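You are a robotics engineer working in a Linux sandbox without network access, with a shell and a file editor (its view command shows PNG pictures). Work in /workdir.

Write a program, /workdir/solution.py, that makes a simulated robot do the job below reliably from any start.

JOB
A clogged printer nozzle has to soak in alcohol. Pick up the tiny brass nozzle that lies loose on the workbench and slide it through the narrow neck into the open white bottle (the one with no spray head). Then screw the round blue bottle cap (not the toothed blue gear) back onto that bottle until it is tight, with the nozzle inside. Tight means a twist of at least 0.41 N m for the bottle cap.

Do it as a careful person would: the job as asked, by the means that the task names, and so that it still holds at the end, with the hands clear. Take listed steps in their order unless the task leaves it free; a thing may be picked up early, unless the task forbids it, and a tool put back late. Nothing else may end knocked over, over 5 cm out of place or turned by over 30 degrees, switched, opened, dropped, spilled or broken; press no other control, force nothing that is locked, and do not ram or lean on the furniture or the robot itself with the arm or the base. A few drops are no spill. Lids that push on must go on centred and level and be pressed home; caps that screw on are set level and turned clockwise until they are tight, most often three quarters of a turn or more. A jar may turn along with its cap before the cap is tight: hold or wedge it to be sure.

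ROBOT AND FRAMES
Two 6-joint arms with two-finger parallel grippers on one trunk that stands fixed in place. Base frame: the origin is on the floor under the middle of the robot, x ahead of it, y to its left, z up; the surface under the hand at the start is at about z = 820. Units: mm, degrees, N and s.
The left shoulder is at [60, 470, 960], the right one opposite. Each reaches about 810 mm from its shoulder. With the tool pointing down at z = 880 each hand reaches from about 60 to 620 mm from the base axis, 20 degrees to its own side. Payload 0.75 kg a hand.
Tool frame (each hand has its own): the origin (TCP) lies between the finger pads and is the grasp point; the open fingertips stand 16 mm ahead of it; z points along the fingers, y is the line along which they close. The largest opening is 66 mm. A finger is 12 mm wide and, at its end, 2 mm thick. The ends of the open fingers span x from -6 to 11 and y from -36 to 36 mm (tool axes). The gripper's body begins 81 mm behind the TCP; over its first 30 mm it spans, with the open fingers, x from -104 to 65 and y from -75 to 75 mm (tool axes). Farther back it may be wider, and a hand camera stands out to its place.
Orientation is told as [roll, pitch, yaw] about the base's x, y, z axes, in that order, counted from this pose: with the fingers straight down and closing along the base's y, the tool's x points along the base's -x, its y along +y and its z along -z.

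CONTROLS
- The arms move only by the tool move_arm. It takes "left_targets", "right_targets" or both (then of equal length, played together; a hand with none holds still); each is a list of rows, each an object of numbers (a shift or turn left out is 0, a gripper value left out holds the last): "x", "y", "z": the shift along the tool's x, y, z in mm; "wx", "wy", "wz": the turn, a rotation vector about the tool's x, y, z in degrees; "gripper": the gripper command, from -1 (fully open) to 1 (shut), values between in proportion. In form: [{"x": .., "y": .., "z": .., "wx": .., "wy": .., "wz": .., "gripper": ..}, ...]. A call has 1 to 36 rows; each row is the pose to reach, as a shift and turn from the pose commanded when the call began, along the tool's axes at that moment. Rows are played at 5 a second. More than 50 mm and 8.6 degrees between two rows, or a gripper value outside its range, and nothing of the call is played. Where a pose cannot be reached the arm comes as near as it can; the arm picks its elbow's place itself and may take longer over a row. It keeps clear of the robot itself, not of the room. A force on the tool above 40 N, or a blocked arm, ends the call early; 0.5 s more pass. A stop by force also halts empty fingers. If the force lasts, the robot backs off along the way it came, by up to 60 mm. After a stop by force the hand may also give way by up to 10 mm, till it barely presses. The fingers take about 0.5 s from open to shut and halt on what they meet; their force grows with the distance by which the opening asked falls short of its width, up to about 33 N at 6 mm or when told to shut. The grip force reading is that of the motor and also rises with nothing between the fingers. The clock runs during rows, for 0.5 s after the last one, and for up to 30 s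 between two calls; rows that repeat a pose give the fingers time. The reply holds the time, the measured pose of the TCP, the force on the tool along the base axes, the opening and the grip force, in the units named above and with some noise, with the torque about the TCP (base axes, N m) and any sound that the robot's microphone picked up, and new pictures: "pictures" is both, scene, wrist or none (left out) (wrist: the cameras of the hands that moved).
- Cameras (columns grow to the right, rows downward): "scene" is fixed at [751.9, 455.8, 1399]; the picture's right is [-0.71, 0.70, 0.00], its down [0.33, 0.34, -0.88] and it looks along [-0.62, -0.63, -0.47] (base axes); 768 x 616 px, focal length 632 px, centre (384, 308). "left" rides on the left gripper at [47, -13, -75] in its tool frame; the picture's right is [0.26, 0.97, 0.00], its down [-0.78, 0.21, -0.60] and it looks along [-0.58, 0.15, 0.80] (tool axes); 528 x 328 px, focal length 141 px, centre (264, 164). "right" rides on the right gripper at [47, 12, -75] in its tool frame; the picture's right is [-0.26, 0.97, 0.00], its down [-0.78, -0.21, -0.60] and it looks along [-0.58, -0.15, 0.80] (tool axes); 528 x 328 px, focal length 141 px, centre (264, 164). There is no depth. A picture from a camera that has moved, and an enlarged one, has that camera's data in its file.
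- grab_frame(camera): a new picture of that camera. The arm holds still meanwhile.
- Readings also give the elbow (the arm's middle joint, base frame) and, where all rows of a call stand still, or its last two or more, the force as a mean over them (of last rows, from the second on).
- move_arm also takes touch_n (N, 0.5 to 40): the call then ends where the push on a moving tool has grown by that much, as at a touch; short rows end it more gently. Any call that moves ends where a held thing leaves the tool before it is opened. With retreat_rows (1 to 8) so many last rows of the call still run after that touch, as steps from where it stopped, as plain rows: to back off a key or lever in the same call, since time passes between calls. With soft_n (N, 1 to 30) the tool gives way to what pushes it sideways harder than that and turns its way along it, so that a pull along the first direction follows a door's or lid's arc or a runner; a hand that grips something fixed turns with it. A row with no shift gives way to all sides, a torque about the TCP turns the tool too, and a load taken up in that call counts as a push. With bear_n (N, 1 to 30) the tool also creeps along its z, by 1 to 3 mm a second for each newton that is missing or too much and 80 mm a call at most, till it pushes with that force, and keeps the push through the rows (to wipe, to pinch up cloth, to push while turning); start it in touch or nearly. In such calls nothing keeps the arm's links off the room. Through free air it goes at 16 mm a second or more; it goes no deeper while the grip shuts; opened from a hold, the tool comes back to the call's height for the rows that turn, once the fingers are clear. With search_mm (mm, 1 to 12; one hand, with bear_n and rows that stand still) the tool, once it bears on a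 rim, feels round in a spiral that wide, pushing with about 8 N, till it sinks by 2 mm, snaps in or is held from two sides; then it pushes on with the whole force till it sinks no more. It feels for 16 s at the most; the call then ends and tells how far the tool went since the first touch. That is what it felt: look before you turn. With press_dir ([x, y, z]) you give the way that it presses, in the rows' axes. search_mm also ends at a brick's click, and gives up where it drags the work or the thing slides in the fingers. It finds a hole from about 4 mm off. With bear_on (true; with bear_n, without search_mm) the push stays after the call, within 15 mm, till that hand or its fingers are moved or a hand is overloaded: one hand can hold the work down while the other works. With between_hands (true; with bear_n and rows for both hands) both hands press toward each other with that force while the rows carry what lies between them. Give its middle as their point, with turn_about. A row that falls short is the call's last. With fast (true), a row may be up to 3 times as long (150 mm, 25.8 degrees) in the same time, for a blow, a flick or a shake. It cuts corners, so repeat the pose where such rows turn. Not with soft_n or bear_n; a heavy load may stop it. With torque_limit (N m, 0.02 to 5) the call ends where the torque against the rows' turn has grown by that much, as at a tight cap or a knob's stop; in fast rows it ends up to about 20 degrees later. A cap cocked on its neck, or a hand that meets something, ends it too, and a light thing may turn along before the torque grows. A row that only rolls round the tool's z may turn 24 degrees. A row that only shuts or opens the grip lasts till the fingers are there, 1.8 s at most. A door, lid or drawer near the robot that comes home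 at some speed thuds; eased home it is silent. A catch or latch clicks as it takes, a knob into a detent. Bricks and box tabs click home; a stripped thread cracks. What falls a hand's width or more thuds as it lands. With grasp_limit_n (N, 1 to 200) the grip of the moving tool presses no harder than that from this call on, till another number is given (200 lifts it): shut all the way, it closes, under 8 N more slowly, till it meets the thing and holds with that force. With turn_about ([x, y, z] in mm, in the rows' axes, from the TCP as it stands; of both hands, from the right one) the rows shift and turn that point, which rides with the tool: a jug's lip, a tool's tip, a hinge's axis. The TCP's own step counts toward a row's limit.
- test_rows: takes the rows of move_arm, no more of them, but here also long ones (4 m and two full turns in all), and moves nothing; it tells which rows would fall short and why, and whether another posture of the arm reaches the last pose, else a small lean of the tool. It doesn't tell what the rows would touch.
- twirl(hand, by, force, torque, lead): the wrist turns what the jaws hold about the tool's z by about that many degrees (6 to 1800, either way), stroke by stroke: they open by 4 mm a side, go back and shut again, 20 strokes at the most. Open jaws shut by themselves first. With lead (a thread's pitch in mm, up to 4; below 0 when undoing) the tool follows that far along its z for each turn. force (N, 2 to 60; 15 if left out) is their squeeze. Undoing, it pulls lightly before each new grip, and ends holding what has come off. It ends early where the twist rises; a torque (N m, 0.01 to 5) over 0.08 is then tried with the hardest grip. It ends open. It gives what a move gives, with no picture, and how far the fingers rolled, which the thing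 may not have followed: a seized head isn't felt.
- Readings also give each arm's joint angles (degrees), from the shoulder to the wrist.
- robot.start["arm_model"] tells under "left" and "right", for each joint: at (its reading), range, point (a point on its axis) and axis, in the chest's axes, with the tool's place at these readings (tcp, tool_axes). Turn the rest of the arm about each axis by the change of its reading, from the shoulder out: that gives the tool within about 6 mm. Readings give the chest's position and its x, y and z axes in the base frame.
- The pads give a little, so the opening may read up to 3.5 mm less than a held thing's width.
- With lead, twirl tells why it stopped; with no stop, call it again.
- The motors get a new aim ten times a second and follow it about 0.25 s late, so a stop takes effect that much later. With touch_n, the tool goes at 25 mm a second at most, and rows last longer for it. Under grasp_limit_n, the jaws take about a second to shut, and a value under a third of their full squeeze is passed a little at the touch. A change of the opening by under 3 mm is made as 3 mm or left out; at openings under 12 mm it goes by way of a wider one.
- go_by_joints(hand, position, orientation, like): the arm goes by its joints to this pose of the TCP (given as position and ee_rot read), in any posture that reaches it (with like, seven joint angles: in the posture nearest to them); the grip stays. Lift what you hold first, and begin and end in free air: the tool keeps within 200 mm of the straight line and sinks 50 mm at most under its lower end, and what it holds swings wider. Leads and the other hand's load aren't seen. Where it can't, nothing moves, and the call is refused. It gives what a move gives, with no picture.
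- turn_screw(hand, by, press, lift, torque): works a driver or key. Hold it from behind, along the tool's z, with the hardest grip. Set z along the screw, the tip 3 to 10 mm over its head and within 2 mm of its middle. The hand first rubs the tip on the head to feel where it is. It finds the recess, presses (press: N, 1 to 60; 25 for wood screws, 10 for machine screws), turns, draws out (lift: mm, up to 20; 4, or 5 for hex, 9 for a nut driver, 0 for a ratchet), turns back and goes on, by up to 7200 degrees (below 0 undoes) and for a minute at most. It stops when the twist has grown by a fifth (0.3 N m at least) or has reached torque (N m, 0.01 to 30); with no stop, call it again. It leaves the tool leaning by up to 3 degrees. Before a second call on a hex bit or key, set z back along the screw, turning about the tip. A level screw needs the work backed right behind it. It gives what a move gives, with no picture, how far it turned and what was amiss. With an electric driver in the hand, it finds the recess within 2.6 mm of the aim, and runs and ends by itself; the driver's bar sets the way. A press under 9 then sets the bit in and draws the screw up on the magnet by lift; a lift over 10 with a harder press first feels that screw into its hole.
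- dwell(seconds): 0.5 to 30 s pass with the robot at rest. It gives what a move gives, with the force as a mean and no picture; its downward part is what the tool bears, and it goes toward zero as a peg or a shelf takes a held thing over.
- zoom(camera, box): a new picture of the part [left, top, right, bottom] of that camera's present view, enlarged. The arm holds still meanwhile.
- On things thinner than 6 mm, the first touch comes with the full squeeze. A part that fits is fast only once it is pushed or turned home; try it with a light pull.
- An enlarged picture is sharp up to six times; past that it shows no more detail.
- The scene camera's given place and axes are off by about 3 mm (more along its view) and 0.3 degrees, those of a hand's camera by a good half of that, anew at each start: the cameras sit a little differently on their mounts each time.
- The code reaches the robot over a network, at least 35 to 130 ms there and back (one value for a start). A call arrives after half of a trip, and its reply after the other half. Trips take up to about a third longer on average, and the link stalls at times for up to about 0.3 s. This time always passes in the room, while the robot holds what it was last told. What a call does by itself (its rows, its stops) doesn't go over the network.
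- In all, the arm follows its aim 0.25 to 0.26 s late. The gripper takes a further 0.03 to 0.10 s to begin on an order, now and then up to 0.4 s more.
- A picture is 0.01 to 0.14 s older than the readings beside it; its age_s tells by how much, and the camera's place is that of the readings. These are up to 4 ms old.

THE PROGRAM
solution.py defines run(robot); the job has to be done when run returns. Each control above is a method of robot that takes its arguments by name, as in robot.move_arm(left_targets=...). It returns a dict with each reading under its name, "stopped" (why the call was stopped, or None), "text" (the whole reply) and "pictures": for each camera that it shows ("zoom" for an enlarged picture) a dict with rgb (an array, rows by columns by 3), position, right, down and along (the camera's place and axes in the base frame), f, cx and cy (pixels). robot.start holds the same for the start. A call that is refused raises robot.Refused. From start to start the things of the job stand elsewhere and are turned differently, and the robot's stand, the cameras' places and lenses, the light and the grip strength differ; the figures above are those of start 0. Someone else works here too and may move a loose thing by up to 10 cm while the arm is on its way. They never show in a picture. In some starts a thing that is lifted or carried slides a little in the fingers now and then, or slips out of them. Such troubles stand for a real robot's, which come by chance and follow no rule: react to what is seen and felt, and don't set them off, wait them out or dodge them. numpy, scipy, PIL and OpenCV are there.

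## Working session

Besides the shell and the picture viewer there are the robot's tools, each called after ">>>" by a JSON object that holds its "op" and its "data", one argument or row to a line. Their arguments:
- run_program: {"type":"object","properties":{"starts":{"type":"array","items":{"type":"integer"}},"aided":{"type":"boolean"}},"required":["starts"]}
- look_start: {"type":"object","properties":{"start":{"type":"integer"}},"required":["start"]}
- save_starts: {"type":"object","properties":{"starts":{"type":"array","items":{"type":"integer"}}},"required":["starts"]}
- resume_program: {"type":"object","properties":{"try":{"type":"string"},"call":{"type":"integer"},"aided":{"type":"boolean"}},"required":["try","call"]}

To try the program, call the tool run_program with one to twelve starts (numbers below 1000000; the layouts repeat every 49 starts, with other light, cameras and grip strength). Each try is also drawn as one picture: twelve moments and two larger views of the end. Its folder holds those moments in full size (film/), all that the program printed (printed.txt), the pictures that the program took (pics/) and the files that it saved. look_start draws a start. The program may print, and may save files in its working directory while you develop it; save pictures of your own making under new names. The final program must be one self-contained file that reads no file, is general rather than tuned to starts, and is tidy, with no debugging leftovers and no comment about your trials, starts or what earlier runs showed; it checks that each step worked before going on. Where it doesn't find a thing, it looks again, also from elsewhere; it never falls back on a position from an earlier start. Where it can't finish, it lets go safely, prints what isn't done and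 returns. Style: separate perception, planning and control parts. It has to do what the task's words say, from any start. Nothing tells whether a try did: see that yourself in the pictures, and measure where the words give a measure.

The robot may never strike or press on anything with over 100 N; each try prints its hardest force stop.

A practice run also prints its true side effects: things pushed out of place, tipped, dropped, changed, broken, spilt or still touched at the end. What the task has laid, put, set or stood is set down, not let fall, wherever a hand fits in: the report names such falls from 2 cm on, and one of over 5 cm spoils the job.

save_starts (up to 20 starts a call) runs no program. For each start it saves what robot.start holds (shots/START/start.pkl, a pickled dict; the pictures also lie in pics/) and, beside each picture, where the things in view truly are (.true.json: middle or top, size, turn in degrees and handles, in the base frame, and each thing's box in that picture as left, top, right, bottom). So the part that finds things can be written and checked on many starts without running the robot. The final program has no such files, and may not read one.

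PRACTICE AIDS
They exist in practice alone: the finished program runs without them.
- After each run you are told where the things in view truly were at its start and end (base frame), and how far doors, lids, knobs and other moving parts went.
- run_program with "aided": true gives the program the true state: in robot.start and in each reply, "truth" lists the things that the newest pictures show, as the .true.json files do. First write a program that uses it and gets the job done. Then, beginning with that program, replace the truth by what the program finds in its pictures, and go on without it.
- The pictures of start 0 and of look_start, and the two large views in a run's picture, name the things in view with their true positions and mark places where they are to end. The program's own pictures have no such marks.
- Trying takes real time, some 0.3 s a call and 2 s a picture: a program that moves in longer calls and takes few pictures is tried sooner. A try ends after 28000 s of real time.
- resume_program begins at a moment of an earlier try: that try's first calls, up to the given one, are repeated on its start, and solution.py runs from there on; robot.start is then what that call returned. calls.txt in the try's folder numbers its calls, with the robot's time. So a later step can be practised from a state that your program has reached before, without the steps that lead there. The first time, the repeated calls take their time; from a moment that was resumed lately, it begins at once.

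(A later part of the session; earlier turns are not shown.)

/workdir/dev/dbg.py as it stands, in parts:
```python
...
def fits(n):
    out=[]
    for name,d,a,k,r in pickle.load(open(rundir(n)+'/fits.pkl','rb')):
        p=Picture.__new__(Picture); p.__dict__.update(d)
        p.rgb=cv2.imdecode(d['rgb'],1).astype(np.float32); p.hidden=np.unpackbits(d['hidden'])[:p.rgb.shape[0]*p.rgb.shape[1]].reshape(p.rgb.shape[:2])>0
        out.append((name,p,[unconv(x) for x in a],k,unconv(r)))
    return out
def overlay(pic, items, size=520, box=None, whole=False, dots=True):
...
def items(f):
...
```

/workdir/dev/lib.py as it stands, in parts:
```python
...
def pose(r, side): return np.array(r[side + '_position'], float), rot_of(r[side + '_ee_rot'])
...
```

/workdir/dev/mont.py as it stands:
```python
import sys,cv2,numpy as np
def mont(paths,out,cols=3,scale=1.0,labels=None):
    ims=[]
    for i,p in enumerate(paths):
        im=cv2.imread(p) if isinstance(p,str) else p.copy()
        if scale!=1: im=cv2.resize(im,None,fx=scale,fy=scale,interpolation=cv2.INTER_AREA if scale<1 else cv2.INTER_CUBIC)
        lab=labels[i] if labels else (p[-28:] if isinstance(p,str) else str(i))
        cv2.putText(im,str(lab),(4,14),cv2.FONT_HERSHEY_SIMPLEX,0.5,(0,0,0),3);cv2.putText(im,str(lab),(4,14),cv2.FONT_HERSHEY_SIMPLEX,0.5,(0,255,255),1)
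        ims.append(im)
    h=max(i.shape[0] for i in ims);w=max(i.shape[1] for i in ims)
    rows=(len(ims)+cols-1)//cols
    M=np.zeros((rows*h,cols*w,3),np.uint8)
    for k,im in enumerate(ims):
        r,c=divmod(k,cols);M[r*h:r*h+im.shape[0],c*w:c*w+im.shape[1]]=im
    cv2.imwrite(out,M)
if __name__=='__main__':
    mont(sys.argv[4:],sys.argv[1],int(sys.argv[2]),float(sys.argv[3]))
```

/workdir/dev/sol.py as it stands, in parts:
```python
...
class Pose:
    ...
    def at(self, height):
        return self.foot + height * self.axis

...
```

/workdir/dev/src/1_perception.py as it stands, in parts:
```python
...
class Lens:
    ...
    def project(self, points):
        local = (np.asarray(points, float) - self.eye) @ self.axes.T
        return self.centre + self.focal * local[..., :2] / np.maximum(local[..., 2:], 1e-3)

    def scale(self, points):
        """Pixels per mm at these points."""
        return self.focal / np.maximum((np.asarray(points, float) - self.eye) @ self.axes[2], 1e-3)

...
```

>>> {"op": "run_program", "data": {
  "starts": [59,63,64,65,66,67],
  "aided": true
}}

```text
start 59: the program ran to its end; ended at 550 s after 481 calls; force stops 0; side effects: none; picture: runs/031_start59/film.png
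truly, at the start (base frame, mm): brass nozzle middle [481.0, 119.0, 830.0], turned -92.0 degrees; alcohol bottle middle [516.0, -1.0, 909.0], turned 157.0 degrees; lamp head middle [594.0, -560.0, 977.0], turned to -0.0 degrees (shut 0.0, open 60.0); lamp neck middle [599.0, -680.0, 986.0], turned to -0.1 degrees (shut 0.0, open 50.0); spray bottle trigger middle [643.0, 100.0, 1000.0], turned to -0.0 degrees (shut 0.0, open 20.0); bottle cap middle [410.0, -70.0, 828.0], turned -90.0 degrees
truly, at the end (base frame, mm): alcohol bottle middle [512.0, 5.0, 909.0], turned 154.0 degrees; lamp head middle [594.0, -560.0, 977.0], turned to -0.0 degrees (shut 0.0, open 60.0); test cube middle [517.0, 270.0, 830.0], turned -90.0 degrees; sanding block middle [610.0, 295.0, 835.0], turned 22.0 degrees; printed panel middle [625.0, 425.0, 830.0], turned -97.0 degrees; lamp neck middle [599.0, -680.0, 986.0], turned to -0.1 degrees (shut 0.0, open 50.0); caliper slider middle [589.0, 531.0, 830.0], slid to -0.0 (shut 0.0, open 130.0); spray bottle trigger middle [643.0, 100.0, 1000.0], turned to -0.0 degrees (shut 0.0, open 20.0)
truly, parts that move: lamp head turns from 0 (shut) to 60 (open) degrees: -0 at the start, -0 to -0 on the way, -0 at the end; lamp neck turns from 0 (shut) to 50 (open) degrees: -0.1 at the start, -0.1 to -0.1 on the way, -0.1 at the end; spray bottle trigger turns from 0 (shut) to 20 (open) degrees: -0 at the start, -0 to -0 on the way, -0 at the end; caliper slider slides from 0 (shut) to 130 (open) mm: -0 at the start, -0 to -0 on the way, -0 at the end
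inject nozzle_high+cap_over
Setback: the nozzle slipped out of the fingers.
Setback: the cap slipped out of the fingers.
Setback: the cap was not found.
Setback: the cap was not found.
Setback: the cap was not found.
Setback: the cap was not found.
Setback: the cap was not found.
Not done: the cap is not on tight.

start 63: the program ran to its end; ended at 558 s after 488 calls; force stops 1, the hardest at 40 N; side effects: ipa/cap is still touched; picture: runs/031_start63/film.png
truly, at the start (base frame, mm): brass nozzle middle [399.0, 60.0, 830.0], turned -75.0 degrees; alcohol bottle middle [421.0, -64.0, 909.0], turned 124.0 degrees; bottle cap middle [360.0, -170.0, 828.0], turned -90.0 degrees; filament curl middle [530.0, 510.0, 827.0], turned 150.0 degrees; caliper slider middle [539.0, 431.0, 830.0], slid to -0.0 (shut 0.0, open 130.0); spray bottle trigger middle [593.0, 0.0, 1000.0], turned to -0.0 degrees (shut 0.0, open 20.0); digital caliper middle [604.0, 423.0, 823.0], turned 0.0 degrees; printed panel middle [575.0, 325.0, 830.0], turned -97.0 degrees
truly, at the end (base frame, mm): alcohol bottle middle [422.0, -64.0, 909.0], turned 124.0 degrees; bottle cap middle [337.0, -384.0, 1106.0], turned -104.0 degrees; caliper slider middle [539.0, 431.0, 830.0], slid to -0.0 (shut 0.0, open 130.0); lamp head middle [544.0, -660.0, 977.0], turned to -0.0 degrees (shut 0.0, open 60.0); filament curl middle [530.0, 510.0, 827.0], turned 150.0 degrees; printed panel middle [575.0, 325.0, 830.0], turned -97.0 degrees; test cube middle [457.0, 170.0, 830.0], turned -90.0 degrees; digital caliper middle [604.0, 423.0, 823.0], turned 0.0 degrees; lamp plug middle [658.0, -425.0, 867.0], turned -90.0 degrees; printer plug middle [658.0, -310.0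, 867.0], turned -90.0 degrees; sanding block middle [560.0, 195.0, 835.0], turned 22.0 degrees; dryer plug middle [658.0, -195.0, 867.0], turned -90.0 degrees; paint brush middle [600.0, 580.0, 828.0], turned -14.0 degrees; filament curl middle [645.0, 250.0, 827.0], turned -90.0 degrees
truly, parts that move: caliper slider slides from 0 (shut) to 130 (open) mm: -0 at the start, -0 to -0 on the way, -0 at the end; spray bottle trigger turns from 0 (shut) to 20 (open) degrees: -0 at the start, -0 to -0 on the way, -0 at the end; lamp head turns from 0 (shut) to 60 (open) degrees: -0 at the start, -0 to -0 on the way, -0 at the end
inject nozzle_over+cap_rest
Setback: the nozzle slipped out of the fingers.
Setback: the cap slipped out of the fingers.
Setback: what the right hand was heading for is not where it was.
Setback: what the right hand was heading for is not where it was.
Setback: the right arm was stopped: stopped in row 3 (right hand): the force on the tool passed its limit at 40 N (the readings are from after the stop); the commanded pose is now the measured one.
Setback: the neck does not show under the cap.
Setback: there is no room to put the cap down.
Not done: the cap is not on tight.
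Setback: there is no room to put the cap down.
Setback: there is no room to put the cap down.
Setback: there is no room to put the cap down.
Setback: there is no room to put the cap down.
Setback: there is no room to put the cap down.
Setback: there is no room to put the cap down.
Not done: a hand still holds something.

start 64: the program ran to its end; ended at 453 s after 364 calls; force stops 0; side effects: none; picture: runs/031_start64/film.png
truly, at the start (base frame, mm): brass nozzle middle [284.0, 257.0, 830.0], turned -141.0 degrees; alcohol bottle middle [412.0, 21.0, 909.0], turned -178.0 degrees; lamp head middle [544.0, -660.0, 977.0], turned to -0.0 degrees (shut 0.0, open 60.0); test cube middle [380.0, 325.0, 830.0], turned -90.0 degrees; spray bottle trigger middle [593.0, 0.0, 1000.0], turned to -0.0 degrees (shut 0.0, open 20.0); lamp neck middle [549.0, -780.0, 986.0], turned to -0.1 degrees (shut 0.0, open 50.0); sanding block middle [560.0, 195.0, 835.0], turned 22.0 degrees; bottle cap middle [360.0, -170.0, 828.0], turned -90.0 degrees
truly, at the end (base frame, mm): alcohol bottle middle [411.0, 24.0, 909.0], turned -177.0 degrees; test cube middle [380.0, 325.0, 830.0], turned -90.0 degrees; caliper slider middle [539.0, 431.0, 830.0], slid to -0.0 (shut 0.0, open 130.0); lamp head middle [544.0, -660.0, 977.0], turned to -0.0 degrees (shut 0.0, open 60.0); printed panel middle [575.0, 325.0, 830.0], turned -97.0 degrees; bottle cap middle [411.0, 24.0, 994.0], turned -89.0 degrees; digital caliper middle [604.0, 424.0, 823.0], turned 0.0 degrees; lamp plug middle [658.0, -425.0, 867.0], turned -90.0 degrees; printer plug middle [658.0, -310.0, 867.0], turned -90.0 degrees; sanding block middle [560.0, 195.0, 835.0], turned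 22.0 degrees; dryer plug middle [658.0, -195.0, 867.0], turned -90.0 degrees
truly, parts that move: lamp head turns from 0 (shut) to 60 (open) degrees: -0 at the start, -0 to -0 on the way, -0 at the end; spray bottle trigger turns from 0 (shut) to 20 (open) degrees: -0 at the start, -0 to -0 on the way, -0 at the end; lamp neck turns from 0 (shut) to 50 (open) degrees: -0.1 at the start, -0.1 to -0.1 on the way, -0.1 at the end; caliper slider slides from 0 (shut) to 130 (open) mm: -0 at the start, -0 to -0 on the way, -0 at the end
inject nozzle_over+cap_rest
Setback: the nozzle slipped out of the fingers.
Setback: the cap slipped out of the fingers.
The nozzle is in the bottle, and the cap is on tight.

start 65: the program ran to its end; ended at 498 s after 445 calls; force stops 0; side effects: ipa/cap on the floor; picture: runs/031_start65/film.png
truly, at the start (base frame, mm): brass nozzle middle [267.0, 93.0, 830.0], turned 6.0 degrees; alcohol bottle middle [430.0, 72.0, 909.0], turned 19.0 degrees; lamp head middle [544.0, -560.0, 977.0], turned to -0.0 degrees (shut 0.0, open 60.0); lamp neck middle [549.0, -680.0, 986.0], turned to -0.1 degrees (shut 0.0, open 50.0); test cube middle [328.0, 270.0, 830.0], turned -90.0 degrees; spray bottle trigger middle [593.0, 100.0, 1000.0], turned to -0.0 degrees (shut 0.0, open 20.0); bottle cap middle [360.0, -70.0, 828.0], turned -90.0 degrees
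truly, at the end (base frame, mm): alcohol bottle middle [434.0, 76.0, 909.0], turned 21.0 degrees; lamp head middle [544.0, -560.0, 977.0], turned to -0.0 degrees (shut 0.0, open 60.0); sanding block middle [560.0, 295.0, 835.0], turned 22.0 degrees; printed panel middle [575.0, 425.0, 830.0], turned -97.0 degrees; lamp neck middle [549.0, -680.0, 986.0], turned to -0.1 degrees (shut 0.0, open 50.0); spray bottle trigger middle [593.0, 100.0, 1000.0], turned to -0.0 degrees (shut 0.0, open 20.0); lamp plug middle [658.0, -325.0, 867.0], turned -90.0 degrees; digital caliper middle [604.0, 524.0, 823.0], turned 0.0 degrees; sponge middle [585.0, 185.0, 836.0]; printer plug middle [658.0, -210.0, 867.0], turned -90.0 degrees
truly, parts that move: lamp head turns from 0 (shut) to 60 (open) degrees: -0 at the start, -0 to -0 on the way, -0 at the end; lamp neck turns from 0 (shut) to 50 (open) degrees: -0.1 at the start, -0.1 to -0.1 on the way, -0.1 at the end; spray bottle trigger turns from 0 (shut) to 20 (open) degrees: -0 at the start, -0 to -0 on the way, -0 at the end; caliper slider slides from 0 (shut) to 130 (open) mm: -0 at the start, -0 to -0 on the way, -0 at the end
inject nozzle_high+cap_over
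Setback: the nozzle slipped out of the fingers.
Setback: the cap slipped out of the fingers.
Setback: the cap was not found.
Setback: the cap was not found.
Setback: the cap was not found.
Setback: the cap was not found.
Setback: the cap was not found.
Not done: the cap is not on tight.

start 66: the program ran to its end; ended at 419 s after 339 calls; force stops 0; side effects: none; picture: runs/031_start66/film.png
truly, at the start (base frame, mm): brass nozzle middle [292.0, 45.0, 830.0], turned -174.0 degrees; alcohol bottle middle [431.0, -7.0, 909.0], turned 116.0 degrees; bottle cap middle [410.0, -170.0, 828.0], turned -90.0 degrees; spray bottle trigger middle [643.0, 0.0, 1000.0], turned to -0.0 degrees (shut 0.0, open 20.0)
truly, at the end (base frame, mm): alcohol bottle middle [433.0, -3.0, 909.0], turned 120.0 degrees; test cube middle [304.0, 170.0, 830.0], turned -90.0 degrees; caliper slider middle [589.0, 431.0, 830.0], slid to -0.0 (shut 0.0, open 130.0); lamp head middle [594.0, -660.0, 977.0], turned to -0.0 degrees (shut 0.0, open 60.0); bottle cap middle [433.0, -3.0, 994.0], turned 162.0 degrees; printed panel middle [625.0, 325.0, 830.0], turned -97.0 degrees; digital caliper middle [654.0, 424.0, 823.0], turned 0.0 degrees; lamp plug middle [708.0, -425.0, 867.0], turned -90.0 degrees; sanding block middle [610.0, 195.0, 835.0], turned 22.0 degrees; printer plug middle [708.0, -310.0, 867.0], turned -90.0 degrees
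truly, parts that move: spray bottle trigger turns from 0 (shut) to 20 (open) degrees: -0 at the start, -0 to -0 on the way, -0 at the end; caliper slider slides from 0 (shut) to 130 (open) mm: -0 at the start, -0 to -0 on the way, -0 at the end; lamp head turns from 0 (shut) to 60 (open) degrees: -0 at the start, -0 to -0 on the way, -0 at the end
inject nozzle_low+cap_high
Setback: the nozzle slipped out of the fingers.
Setback: the cap slipped out of the fingers.
The nozzle is in the bottle, and the cap is on tight.

start 67: the program ran to its end; ended at 418 s after 333 calls; force stops 1, the hardest at 54 N; side effects: ipa was pushed out of place; picture: runs/031_start67/film.png
truly, at the start (base frame, mm): brass nozzle middle [473.0, 333.0, 830.0], turned 162.0 degrees; alcohol bottle middle [356.0, 73.0, 909.0], turned 89.0 degrees; lamp head middle [544.0, -610.0, 977.0], turned to -0.0 degrees (shut 0.0, open 60.0); lamp neck middle [549.0, -730.0, 986.0], turned to -0.1 degrees (shut 0.0, open 50.0); test cube middle [380.0, 372.0, 830.0], turned -90.0 degrees; spray bottle trigger middle [593.0, 50.0, 1000.0], turned to -0.0 degrees (shut 0.0, open 20.0)
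truly, at the end (base frame, mm): alcohol bottle middle [327.0, -84.0, 909.0], turned 78.0 degrees; bottle cap middle [305.0, -394.0, 828.0], turned -19.0 degrees; test cube middle [380.0, 372.0, 830.0], turned -90.0 degrees; lamp head middle [544.0, -610.0, 977.0], turned to -0.0 degrees (shut 0.0, open 60.0); lamp plug middle [658.0, -375.0, 867.0], turned -90.0 degrees; caliper slider middle [539.0, 481.0, 830.0], slid to -0.0 (shut 0.0, open 130.0); printed panel middle [575.0, 375.0, 830.0], turned -97.0 degrees; printer plug middle [658.0, -260.0, 867.0], turned -90.0 degrees; sanding block middle [560.0, 245.0, 835.0], turned 22.0 degrees; filament curl middle [530.0, 560.0, 827.0], turned 150.0 degrees; digital caliper middle [604.0, 474.0, 823.0], turned 0.0 degrees; dryer plug middle [658.0, -145.0, 867.0], turned -90.0 degrees; lamp neck middle [549.0, -730.0, 986.0], turned to -0.1 degrees (shut 0.0, open 50.0); spray bottle trigger middle [593.0, 50.0, 1000.0], turned to -0.0 degrees (shut 0.0, open 20.0); filament curl middle [645.0, 300.0, 827.0], turned -90.0 degrees; sponge middle [585.0, 135.0, 836.0]
truly, parts that move: lamp head turns from 0 (shut) to 60 (open) degrees: -0 at the start, -0 to -0 on the way, -0 at the end; lamp neck turns from 0 (shut) to 50 (open) degrees: -0.1 at the start, -0.1 to -0.1 on the way, -0.1 at the end; spray bottle trigger turns from 0 (shut) to 20 (open) degrees: -0 at the start, -0 to -0 on the way, -0 at the end; caliper slider slides from 0 (shut) to 130 (open) mm: -0 at the start, -0 to -0 on the way, -0 at the end
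inject nozzle_over+cap_rest
Setback: the nozzle slipped out of the fingers.
Setback: the fingers missed the nozzle.
Setback: the cap slipped out of the fingers.
Setback: what the right hand was heading for is not where it was.
Setback: what the right hand was heading for is not where it was.
Setback: what the right hand was heading for is not where it was.
e 1363, in see_bottle
    return fit_bottle(picture, guess, within, self.bottle_models)
  File "solution.py", line 1962, in g
    try: r = f(*a, **k)
             ~^^^^^^^^^
  File "solution.py", line 605, in fit_bottle
    scores = match_scores(picture, picture.tones(picture.blurred(0.5 * gap)), models[0], guess, shifts, gap)
                                                 ~~~~~~~~~~~~~~~^^^^^^^^^^^
  File "solution.py", line 232, in blurred
    return cv2.GaussianBlur(self.rgb, (0, 0), max(sigma, 0.5))
           ~~~~~~~~~~~~~~~~^^^^^^^^^^^^^^^^^^^^^^^^^^^^^^^^^^^
cv2.error: std::bad_alloc
```

```bash
cd /workdir/dev && for s in 63 67 59; do L=../runs/031_start$s/log.txt; n=$(grep -n "INJECT let go right" $L | tail -1 | cut -d: -f1); echo == $s; sed -n "$n,\$p" $L | grep "TRUE bottle cap\|fit_cap\|fit_held_cap\|PRINT\|TEXT\|> make_room\|> take\|> seat\|> put_down\|= plan_put\|= find_cap" | grep -v "scene None" | cut -c1-150 | awk '{k=$3$4$5$6$7$8; if(k!=p) print; p=k}' | head -$([ $s = 59 ] && echo 6 || echo 42); done
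```

```text
== 63
[206.5 c177]       TEXT heard: thud
[207.9 c179]       TRUE bottle cap [295.0, -383.0, 828.0] 180 -38.0
[207.9 c181]    > take
[255.7 c223]    > seat
[264.8 c228]  PRINT Setback: the cap slipped out of the fingers.
[291.5 c248]        = fit_cap #79 hand None
[291.5 c250]        = fit_cap #80 hand Pose([ 299.1 -365.8  817.3] [ 0.   0.1 57.3] q0.98) moved [ 0.6  0.2 -2.7]
[291.5 c251]      = find_cap Pose([ 286.5 -377.5  820. ] [ 0.   0.  57.3] q0.00)
[302.1 c257]        = fit_cap #83 hand Pose([ 297.3 -374.6  819.4] [-0.2 -0.3 57.3] q0.91) moved [10.7  2.8 -0.6]
[302.1 c258]        = fit_cap #84 hand Pose([ 297.2 -374.6  819.4] [-0.1 -0.3 57.3] q0.91) moved [10.7  2.8 -0.6]
[304.0 c260]        = fit_cap #85 hand Pose([ 297.1 -376.4  819.5] [-0.2 -0.6 57.3] q0.94) moved [-0.2 -1.9  0.1]
[305.8 c262]        = fit_cap #86 hand None
[305.8 c263]        = fit_cap #87 hand None
[305.8 c263]  PRINT Setback: what the right hand was heading for is not where it was.
[314.3 c273]        = fit_cap #90 hand None
[314.3 c275]        = fit_cap #91 hand Pose([ 299.  -365.2  817.7] [-0.1  0.1 57.3] q1.00) moved [ 0.3 -0.1 -2.3]
[314.3 c276]      = find_cap Pose([ 286.4 -377.6  820. ] [ 0.   0.  57.3] q0.00)
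[325.0 c282]        = fit_cap #94 hand Pose([ 299.7 -375.3  808.2] [ 0.3  0.3 57.3] q0.63) moved [ 13.3   2.4 -11.8]
[325.0 c283]        = fit_cap #95 hand Pose([ 297.3 -375.2  819.7] [ 0.1 -0.8 57.3] q0.89) moved [10.9  2.4 -0.3]
[327.0 c285]        = fit_cap #96 hand Pose([ 296.9 -377.2  819.6] [ 0.1 -1.4 57.3] q0.96) moved [-0.3 -2.2 -0.1]
[328.8 c287]        = fit_cap #97 hand None
[328.8 c288]        = fit_cap #98 hand None
[328.8 c288]  PRINT Setback: what the right hand was heading for is not where it was.
[336.3 c297]        = fit_cap #101 hand None
[336.3 c299]        = fit_cap #102 hand Pose([ 299.7 -366.1  818.1] [-0.   0.  57.3] q0.96) moved [ 0.2 -0.1 -1.9]
[336.3 c300]      = find_cap Pose([ 299.6 -366.1  820. ] [ 0.   0.  57.3] q0.00)
[348.5 c307]        = fit_cap #105 hand Pose([ 297.1 -371.2  806.8] [ 0.1 -0.4 57.3] q0.64) moved [ -2.5  -5.1 -13.2]
[348.5 c308]        = fit_cap #106 hand Pose([ 297.1 -371.3  806.8] [ 0.1 -0.3 57.3] q0.64) moved [ -2.4  -5.2 -13.2]
[350.6 c310]        = fit_cap #107 hand Pose([ 300.9 -373.   802.6] [-0.3 -0.6 57.3] q0.78) moved [ 3.7 -1.7 -4.2]
[352.3 c312]        = fit_cap #108 hand Pose([ 297.1 -376.5  814.4] [-0.  -0.5 57.3] q0.62) moved [-3.8 -3.5 11.8]
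[355.0 c315]        = fit_cap #109 hand Pose([ 297.5 -377.3  814.8] [ 0.1 -0.7 57.3] q0.63) moved [ 0.4 -0.8  0.4]
[357.8 c318]        = fit_cap #110 hand Pose([ 298.4 -377.4  815.1] [ 0.6 -1.  57.3] q0.61) moved [ 1.  -0.1  0.2]
[360.5 c320]           TEXT stopped in row 3 (right hand): the force on the tool passed its limit at 40 N (the readings are from after the stop); the 
[360.5 c320]  PRINT Setback: the right arm was stopped: stopped in row 3 (right hand): the force on the tool passed its limit at 40 N (the readings ar
[369.4 c330]        = fit_cap #113 hand None
[369.4 c332]        = fit_cap #114 hand Pose([ 298.3 -366.3  818.2] [ 0.  -0.  57.3] q1.00) moved [ 0.4 -0.1 -1.8]
[369.4 c333]      = find_cap Pose([ 287.  -377.3  820. ] [ 0.   0.  57.3] q0.00)
[382.5 c340]        = fit_cap #117 hand Pose([ 296.  -373.5  819.5] [-0.3 -0.6 57.3] q0.99) moved [ 9.   3.7 -0.5]
[382.5 c341]        = fit_cap #118 hand Pose([ 296.  -373.4  819.5] [-0.3 -0.8 57.3] q1.00) moved [ 9.   3.8 -0.5]
[384.4 c343]        = fit_cap #119 hand Pose([ 295.6 -375.4  819.8] [ 0.1 -0.8 57.3] q0.94) moved [-0.4 -1.9  0.3]
[386.3 c345]        = fit_cap #120 hand Pose([ 295.7 -376.7  820. ] [-0.2 -0.8 57.3] q0.93) moved [ 0.1 -1.3  0.2]
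[388.6 c347]        = fit_cap #121 hand Pose([ 295.9 -377.   820. ] [-0.3 -0.7 57.3] q0.96) moved [ 0.1 -0.3  0.1]
== 67
[250.9 c197]       TEXT heard: thud
[252.3 c199]       TRUE bottle cap [305.0, -394.0, 828.0] 180 -19.0
[252.3 c201]    > take
[301.6 c240]    > seat
[312.0 c246]  PRINT Setback: the cap slipped out of the fingers.
[339.6 c263]        = fit_cap #86 scene Pose([ 302.9 -387.   817. ] [ 1.1 -1.6 57.3] q0.81) moved [ 7.8 -9.5 -3. ]
[339.6 c263]      = find_cap Pose([ 299.2 -382.7  820. ] [ 0.   0.  57.3] q0.00)
[348.9 c269]        = fit_cap #88 hand Pose([ 304.3 -398.5  818.9] [-0.1  0.6 57.3] q0.86) moved [  5.1 -15.7  -1.1]
[348.9 c270]        = fit_cap #89 hand Pose([ 304.3 -398.6  818.9] [-0.2  0.8 57.3] q0.86) moved [  5.1 -15.7  -1.1]
[351.0 c272]        = fit_cap #90 hand None
[351.0 c273]        = fit_cap #91 hand Pose([ 305.  -396.7  819.7] [ 0.1  0.5 57.3] q0.84) moved [0.8 1.8 0.8]
[353.0 c275]        = fit_cap #92 hand None
[353.0 c276]        = fit_cap #93 hand None
[353.0 c276]  PRINT Setback: what the right hand was heading for is not where it was.
[361.7 c284]        = fit_cap #95 scene Pose([ 302.8 -386.8  817.1] [ 1.2 -1.6 57.3] q0.82) moved [ 7.7 -9.4 -2.9]
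[361.7 c284]      = find_cap Pose([ 299.2 -382.7  820. ] [ 0.   0.  57.3] q0.00)
[370.8 c290]        = fit_cap #97 hand Pose([ 304.1 -399.5  818.5] [ 1.1  0.5 57.3] q0.89) moved [  5.  -16.7  -1.5]
[370.8 c291]        = fit_cap #98 hand Pose([ 304.  -399.5  818.9] [ 0.2  0.9 57.3] q0.84) moved [  4.8 -16.6  -1.1]
[372.9 c293]        = fit_cap #99 hand Pose([ 305.2 -397.5  819.1] [ 2.   0.9 57.3] q0.92) moved [1.4 1.9 0.2]
[374.7 c295]        = fit_cap #100 hand None
[374.7 c296]        = fit_cap #101 hand None
[374.7 c296]  PRINT Setback: what the right hand was heading for is not where it was.
[382.6 c303]        = fit_cap #103 scene Pose([ 302.9 -386.9  817. ] [ 1.2 -1.6 57.3] q0.82) moved [ 7.8 -9.6 -3. ]
[382.6 c303]      = find_cap Pose([ 299.2 -382.7  820. ] [ 0.   0.  57.3] q0.00)
[391.5 c309]        = fit_cap #105 hand Pose([ 303.9 -397.9  819.1] [ 0.2  0.5 57.3] q0.91) moved [  4.7 -15.   -0.9]
[391.5 c310]        = fit_cap #106 hand Pose([ 303.9 -397.8  819.1] [ 0.3  0.6 57.3] q0.90) moved [  4.7 -15.   -0.9]
[393.6 c312]        = fit_cap #107 hand Pose([ 304.5 -396.1  819.2] [ 2.   1.4 57.2] q0.98) moved [0.8 1.9 0.1]
[395.5 c314]        = fit_cap #108 hand None
[395.5 c315]        = fit_cap #109 hand None
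[395.5 c315]  PRINT Setback: what the right hand was heading for is not where it was.
[404.8 c323]        = fit_cap #111 scene Pose([ 302.8 -386.8  817.1] [ 1.2 -1.6 57.3] q0.83) moved [ 7.7 -9.4 -2.9]
[404.8 c323]      = find_cap Pose([ 299.2 -382.7  820. ] [ 0.   0.  57.3] q0.00)
[416.4 c330]        = fit_cap #113 hand None
[416.4 c332]        = fit_cap #114 hand Pose([ 308.6 -408.7  791.9] [ 0.2  0.4 57.3] q0.62) moved [  5.1 -10.2 -28.1]
[416.4 c333]  PRINT e 1363, in see_bottle
== 59
[230.5 c192]         TEXT heard: thud
[231.9 c194]  PRINT Setback: the cap slipped out of the fingers.
[262.8 c217]        = fit_cap #72 hand None
[268.2 c221]        = fit_cap #73 hand None
[276.4 c228]        = fit_cap #74 hand None
[295.3 c245]        = fit_cap #76 hand None
```

```bash
cd /workdir/dev && python - <<'EOF'
from dbg import *
A=fits('31_63'); B=fits('31_67'); Cc=fits('27_57')
up=[f for f in Cc if f[0]=='fit_cap' and f[4] is not None]
L=[A[80],A[83],A[86],A[110],B[86],B[88],B[92],B[114],up[0],up[1],up[3],up[-1]]
def ov(f):
    p=f[1]; pose=f[4] or f[2][0]
    return overlay(p,items(f),300,box=[*p.project(pose.at(8)),32*float(p.scale(pose.foot))],dots=False)
mont([ov(f) for f in L],'m1.png',4,labels=[(' NONE' if f[4] is None else ' %.2f'%f[4].quality) for f in L])
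EOF
L=../runs/031_start67/log.txt; grep -n -B3 -A3 "TEXT stopped" $L | cut -c1-170 | head -12; grep -A40 Traceback $L | grep "line\|Error" | grep -v "in g$" | cut -c1-100
```

```text
139-[135.1 c105]        = fit_nozzle #36 hand Pose([270.4 158.3 818.2] [-36.3 -44.2   4. ] q0.82) moved [-0.  -0.1  0.1]
140-[138.0 c107]          move l to [260.  145.6 832.5] err [ 0.2 -0.5  2.4] rot 0.3 w 32.8 q [ 63.  20. 109. -11.  55. -60.]
141-[138.0 c108]        = fit_nozzle #37 hand Pose([270.6 158.4 818.2] [-36.4 -44.    4.6] q0.80) moved [0.1 0.1 0. ]
142:[139.4 c109]           TEXT stopped in row 1 (left hand): the force on the tool passed its limit at 54 N (the readings are from after the stop); the commanded pose is
143-[139.4 c109]          grip l 0 -> 29.3 force 0.1
144-[140.6 c110]          grip l 32.0 -> 32.3 force 0.1
145-[140.6 c110]        !! pick the fingers missed the nozzle
  File "solution.py", line 2015, in run
  File "solution.py", line 1922, in run
  File "solution.py", line 1910, in persist
  File "solution.py", line 1878, in screw_cap_on
  File "solution.py", line 1860, in pick_up
  File "solution.py", line 1448, in find_cap
  File "solution.py", line 1403, in first_seen
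  File "solution.py", line 1414, in on_bench
  File "solution.py", line 1363, in see_bottle
  File "solution.py", line 605, in fit_bottle
  File "solution.py", line 232, in blurred
```

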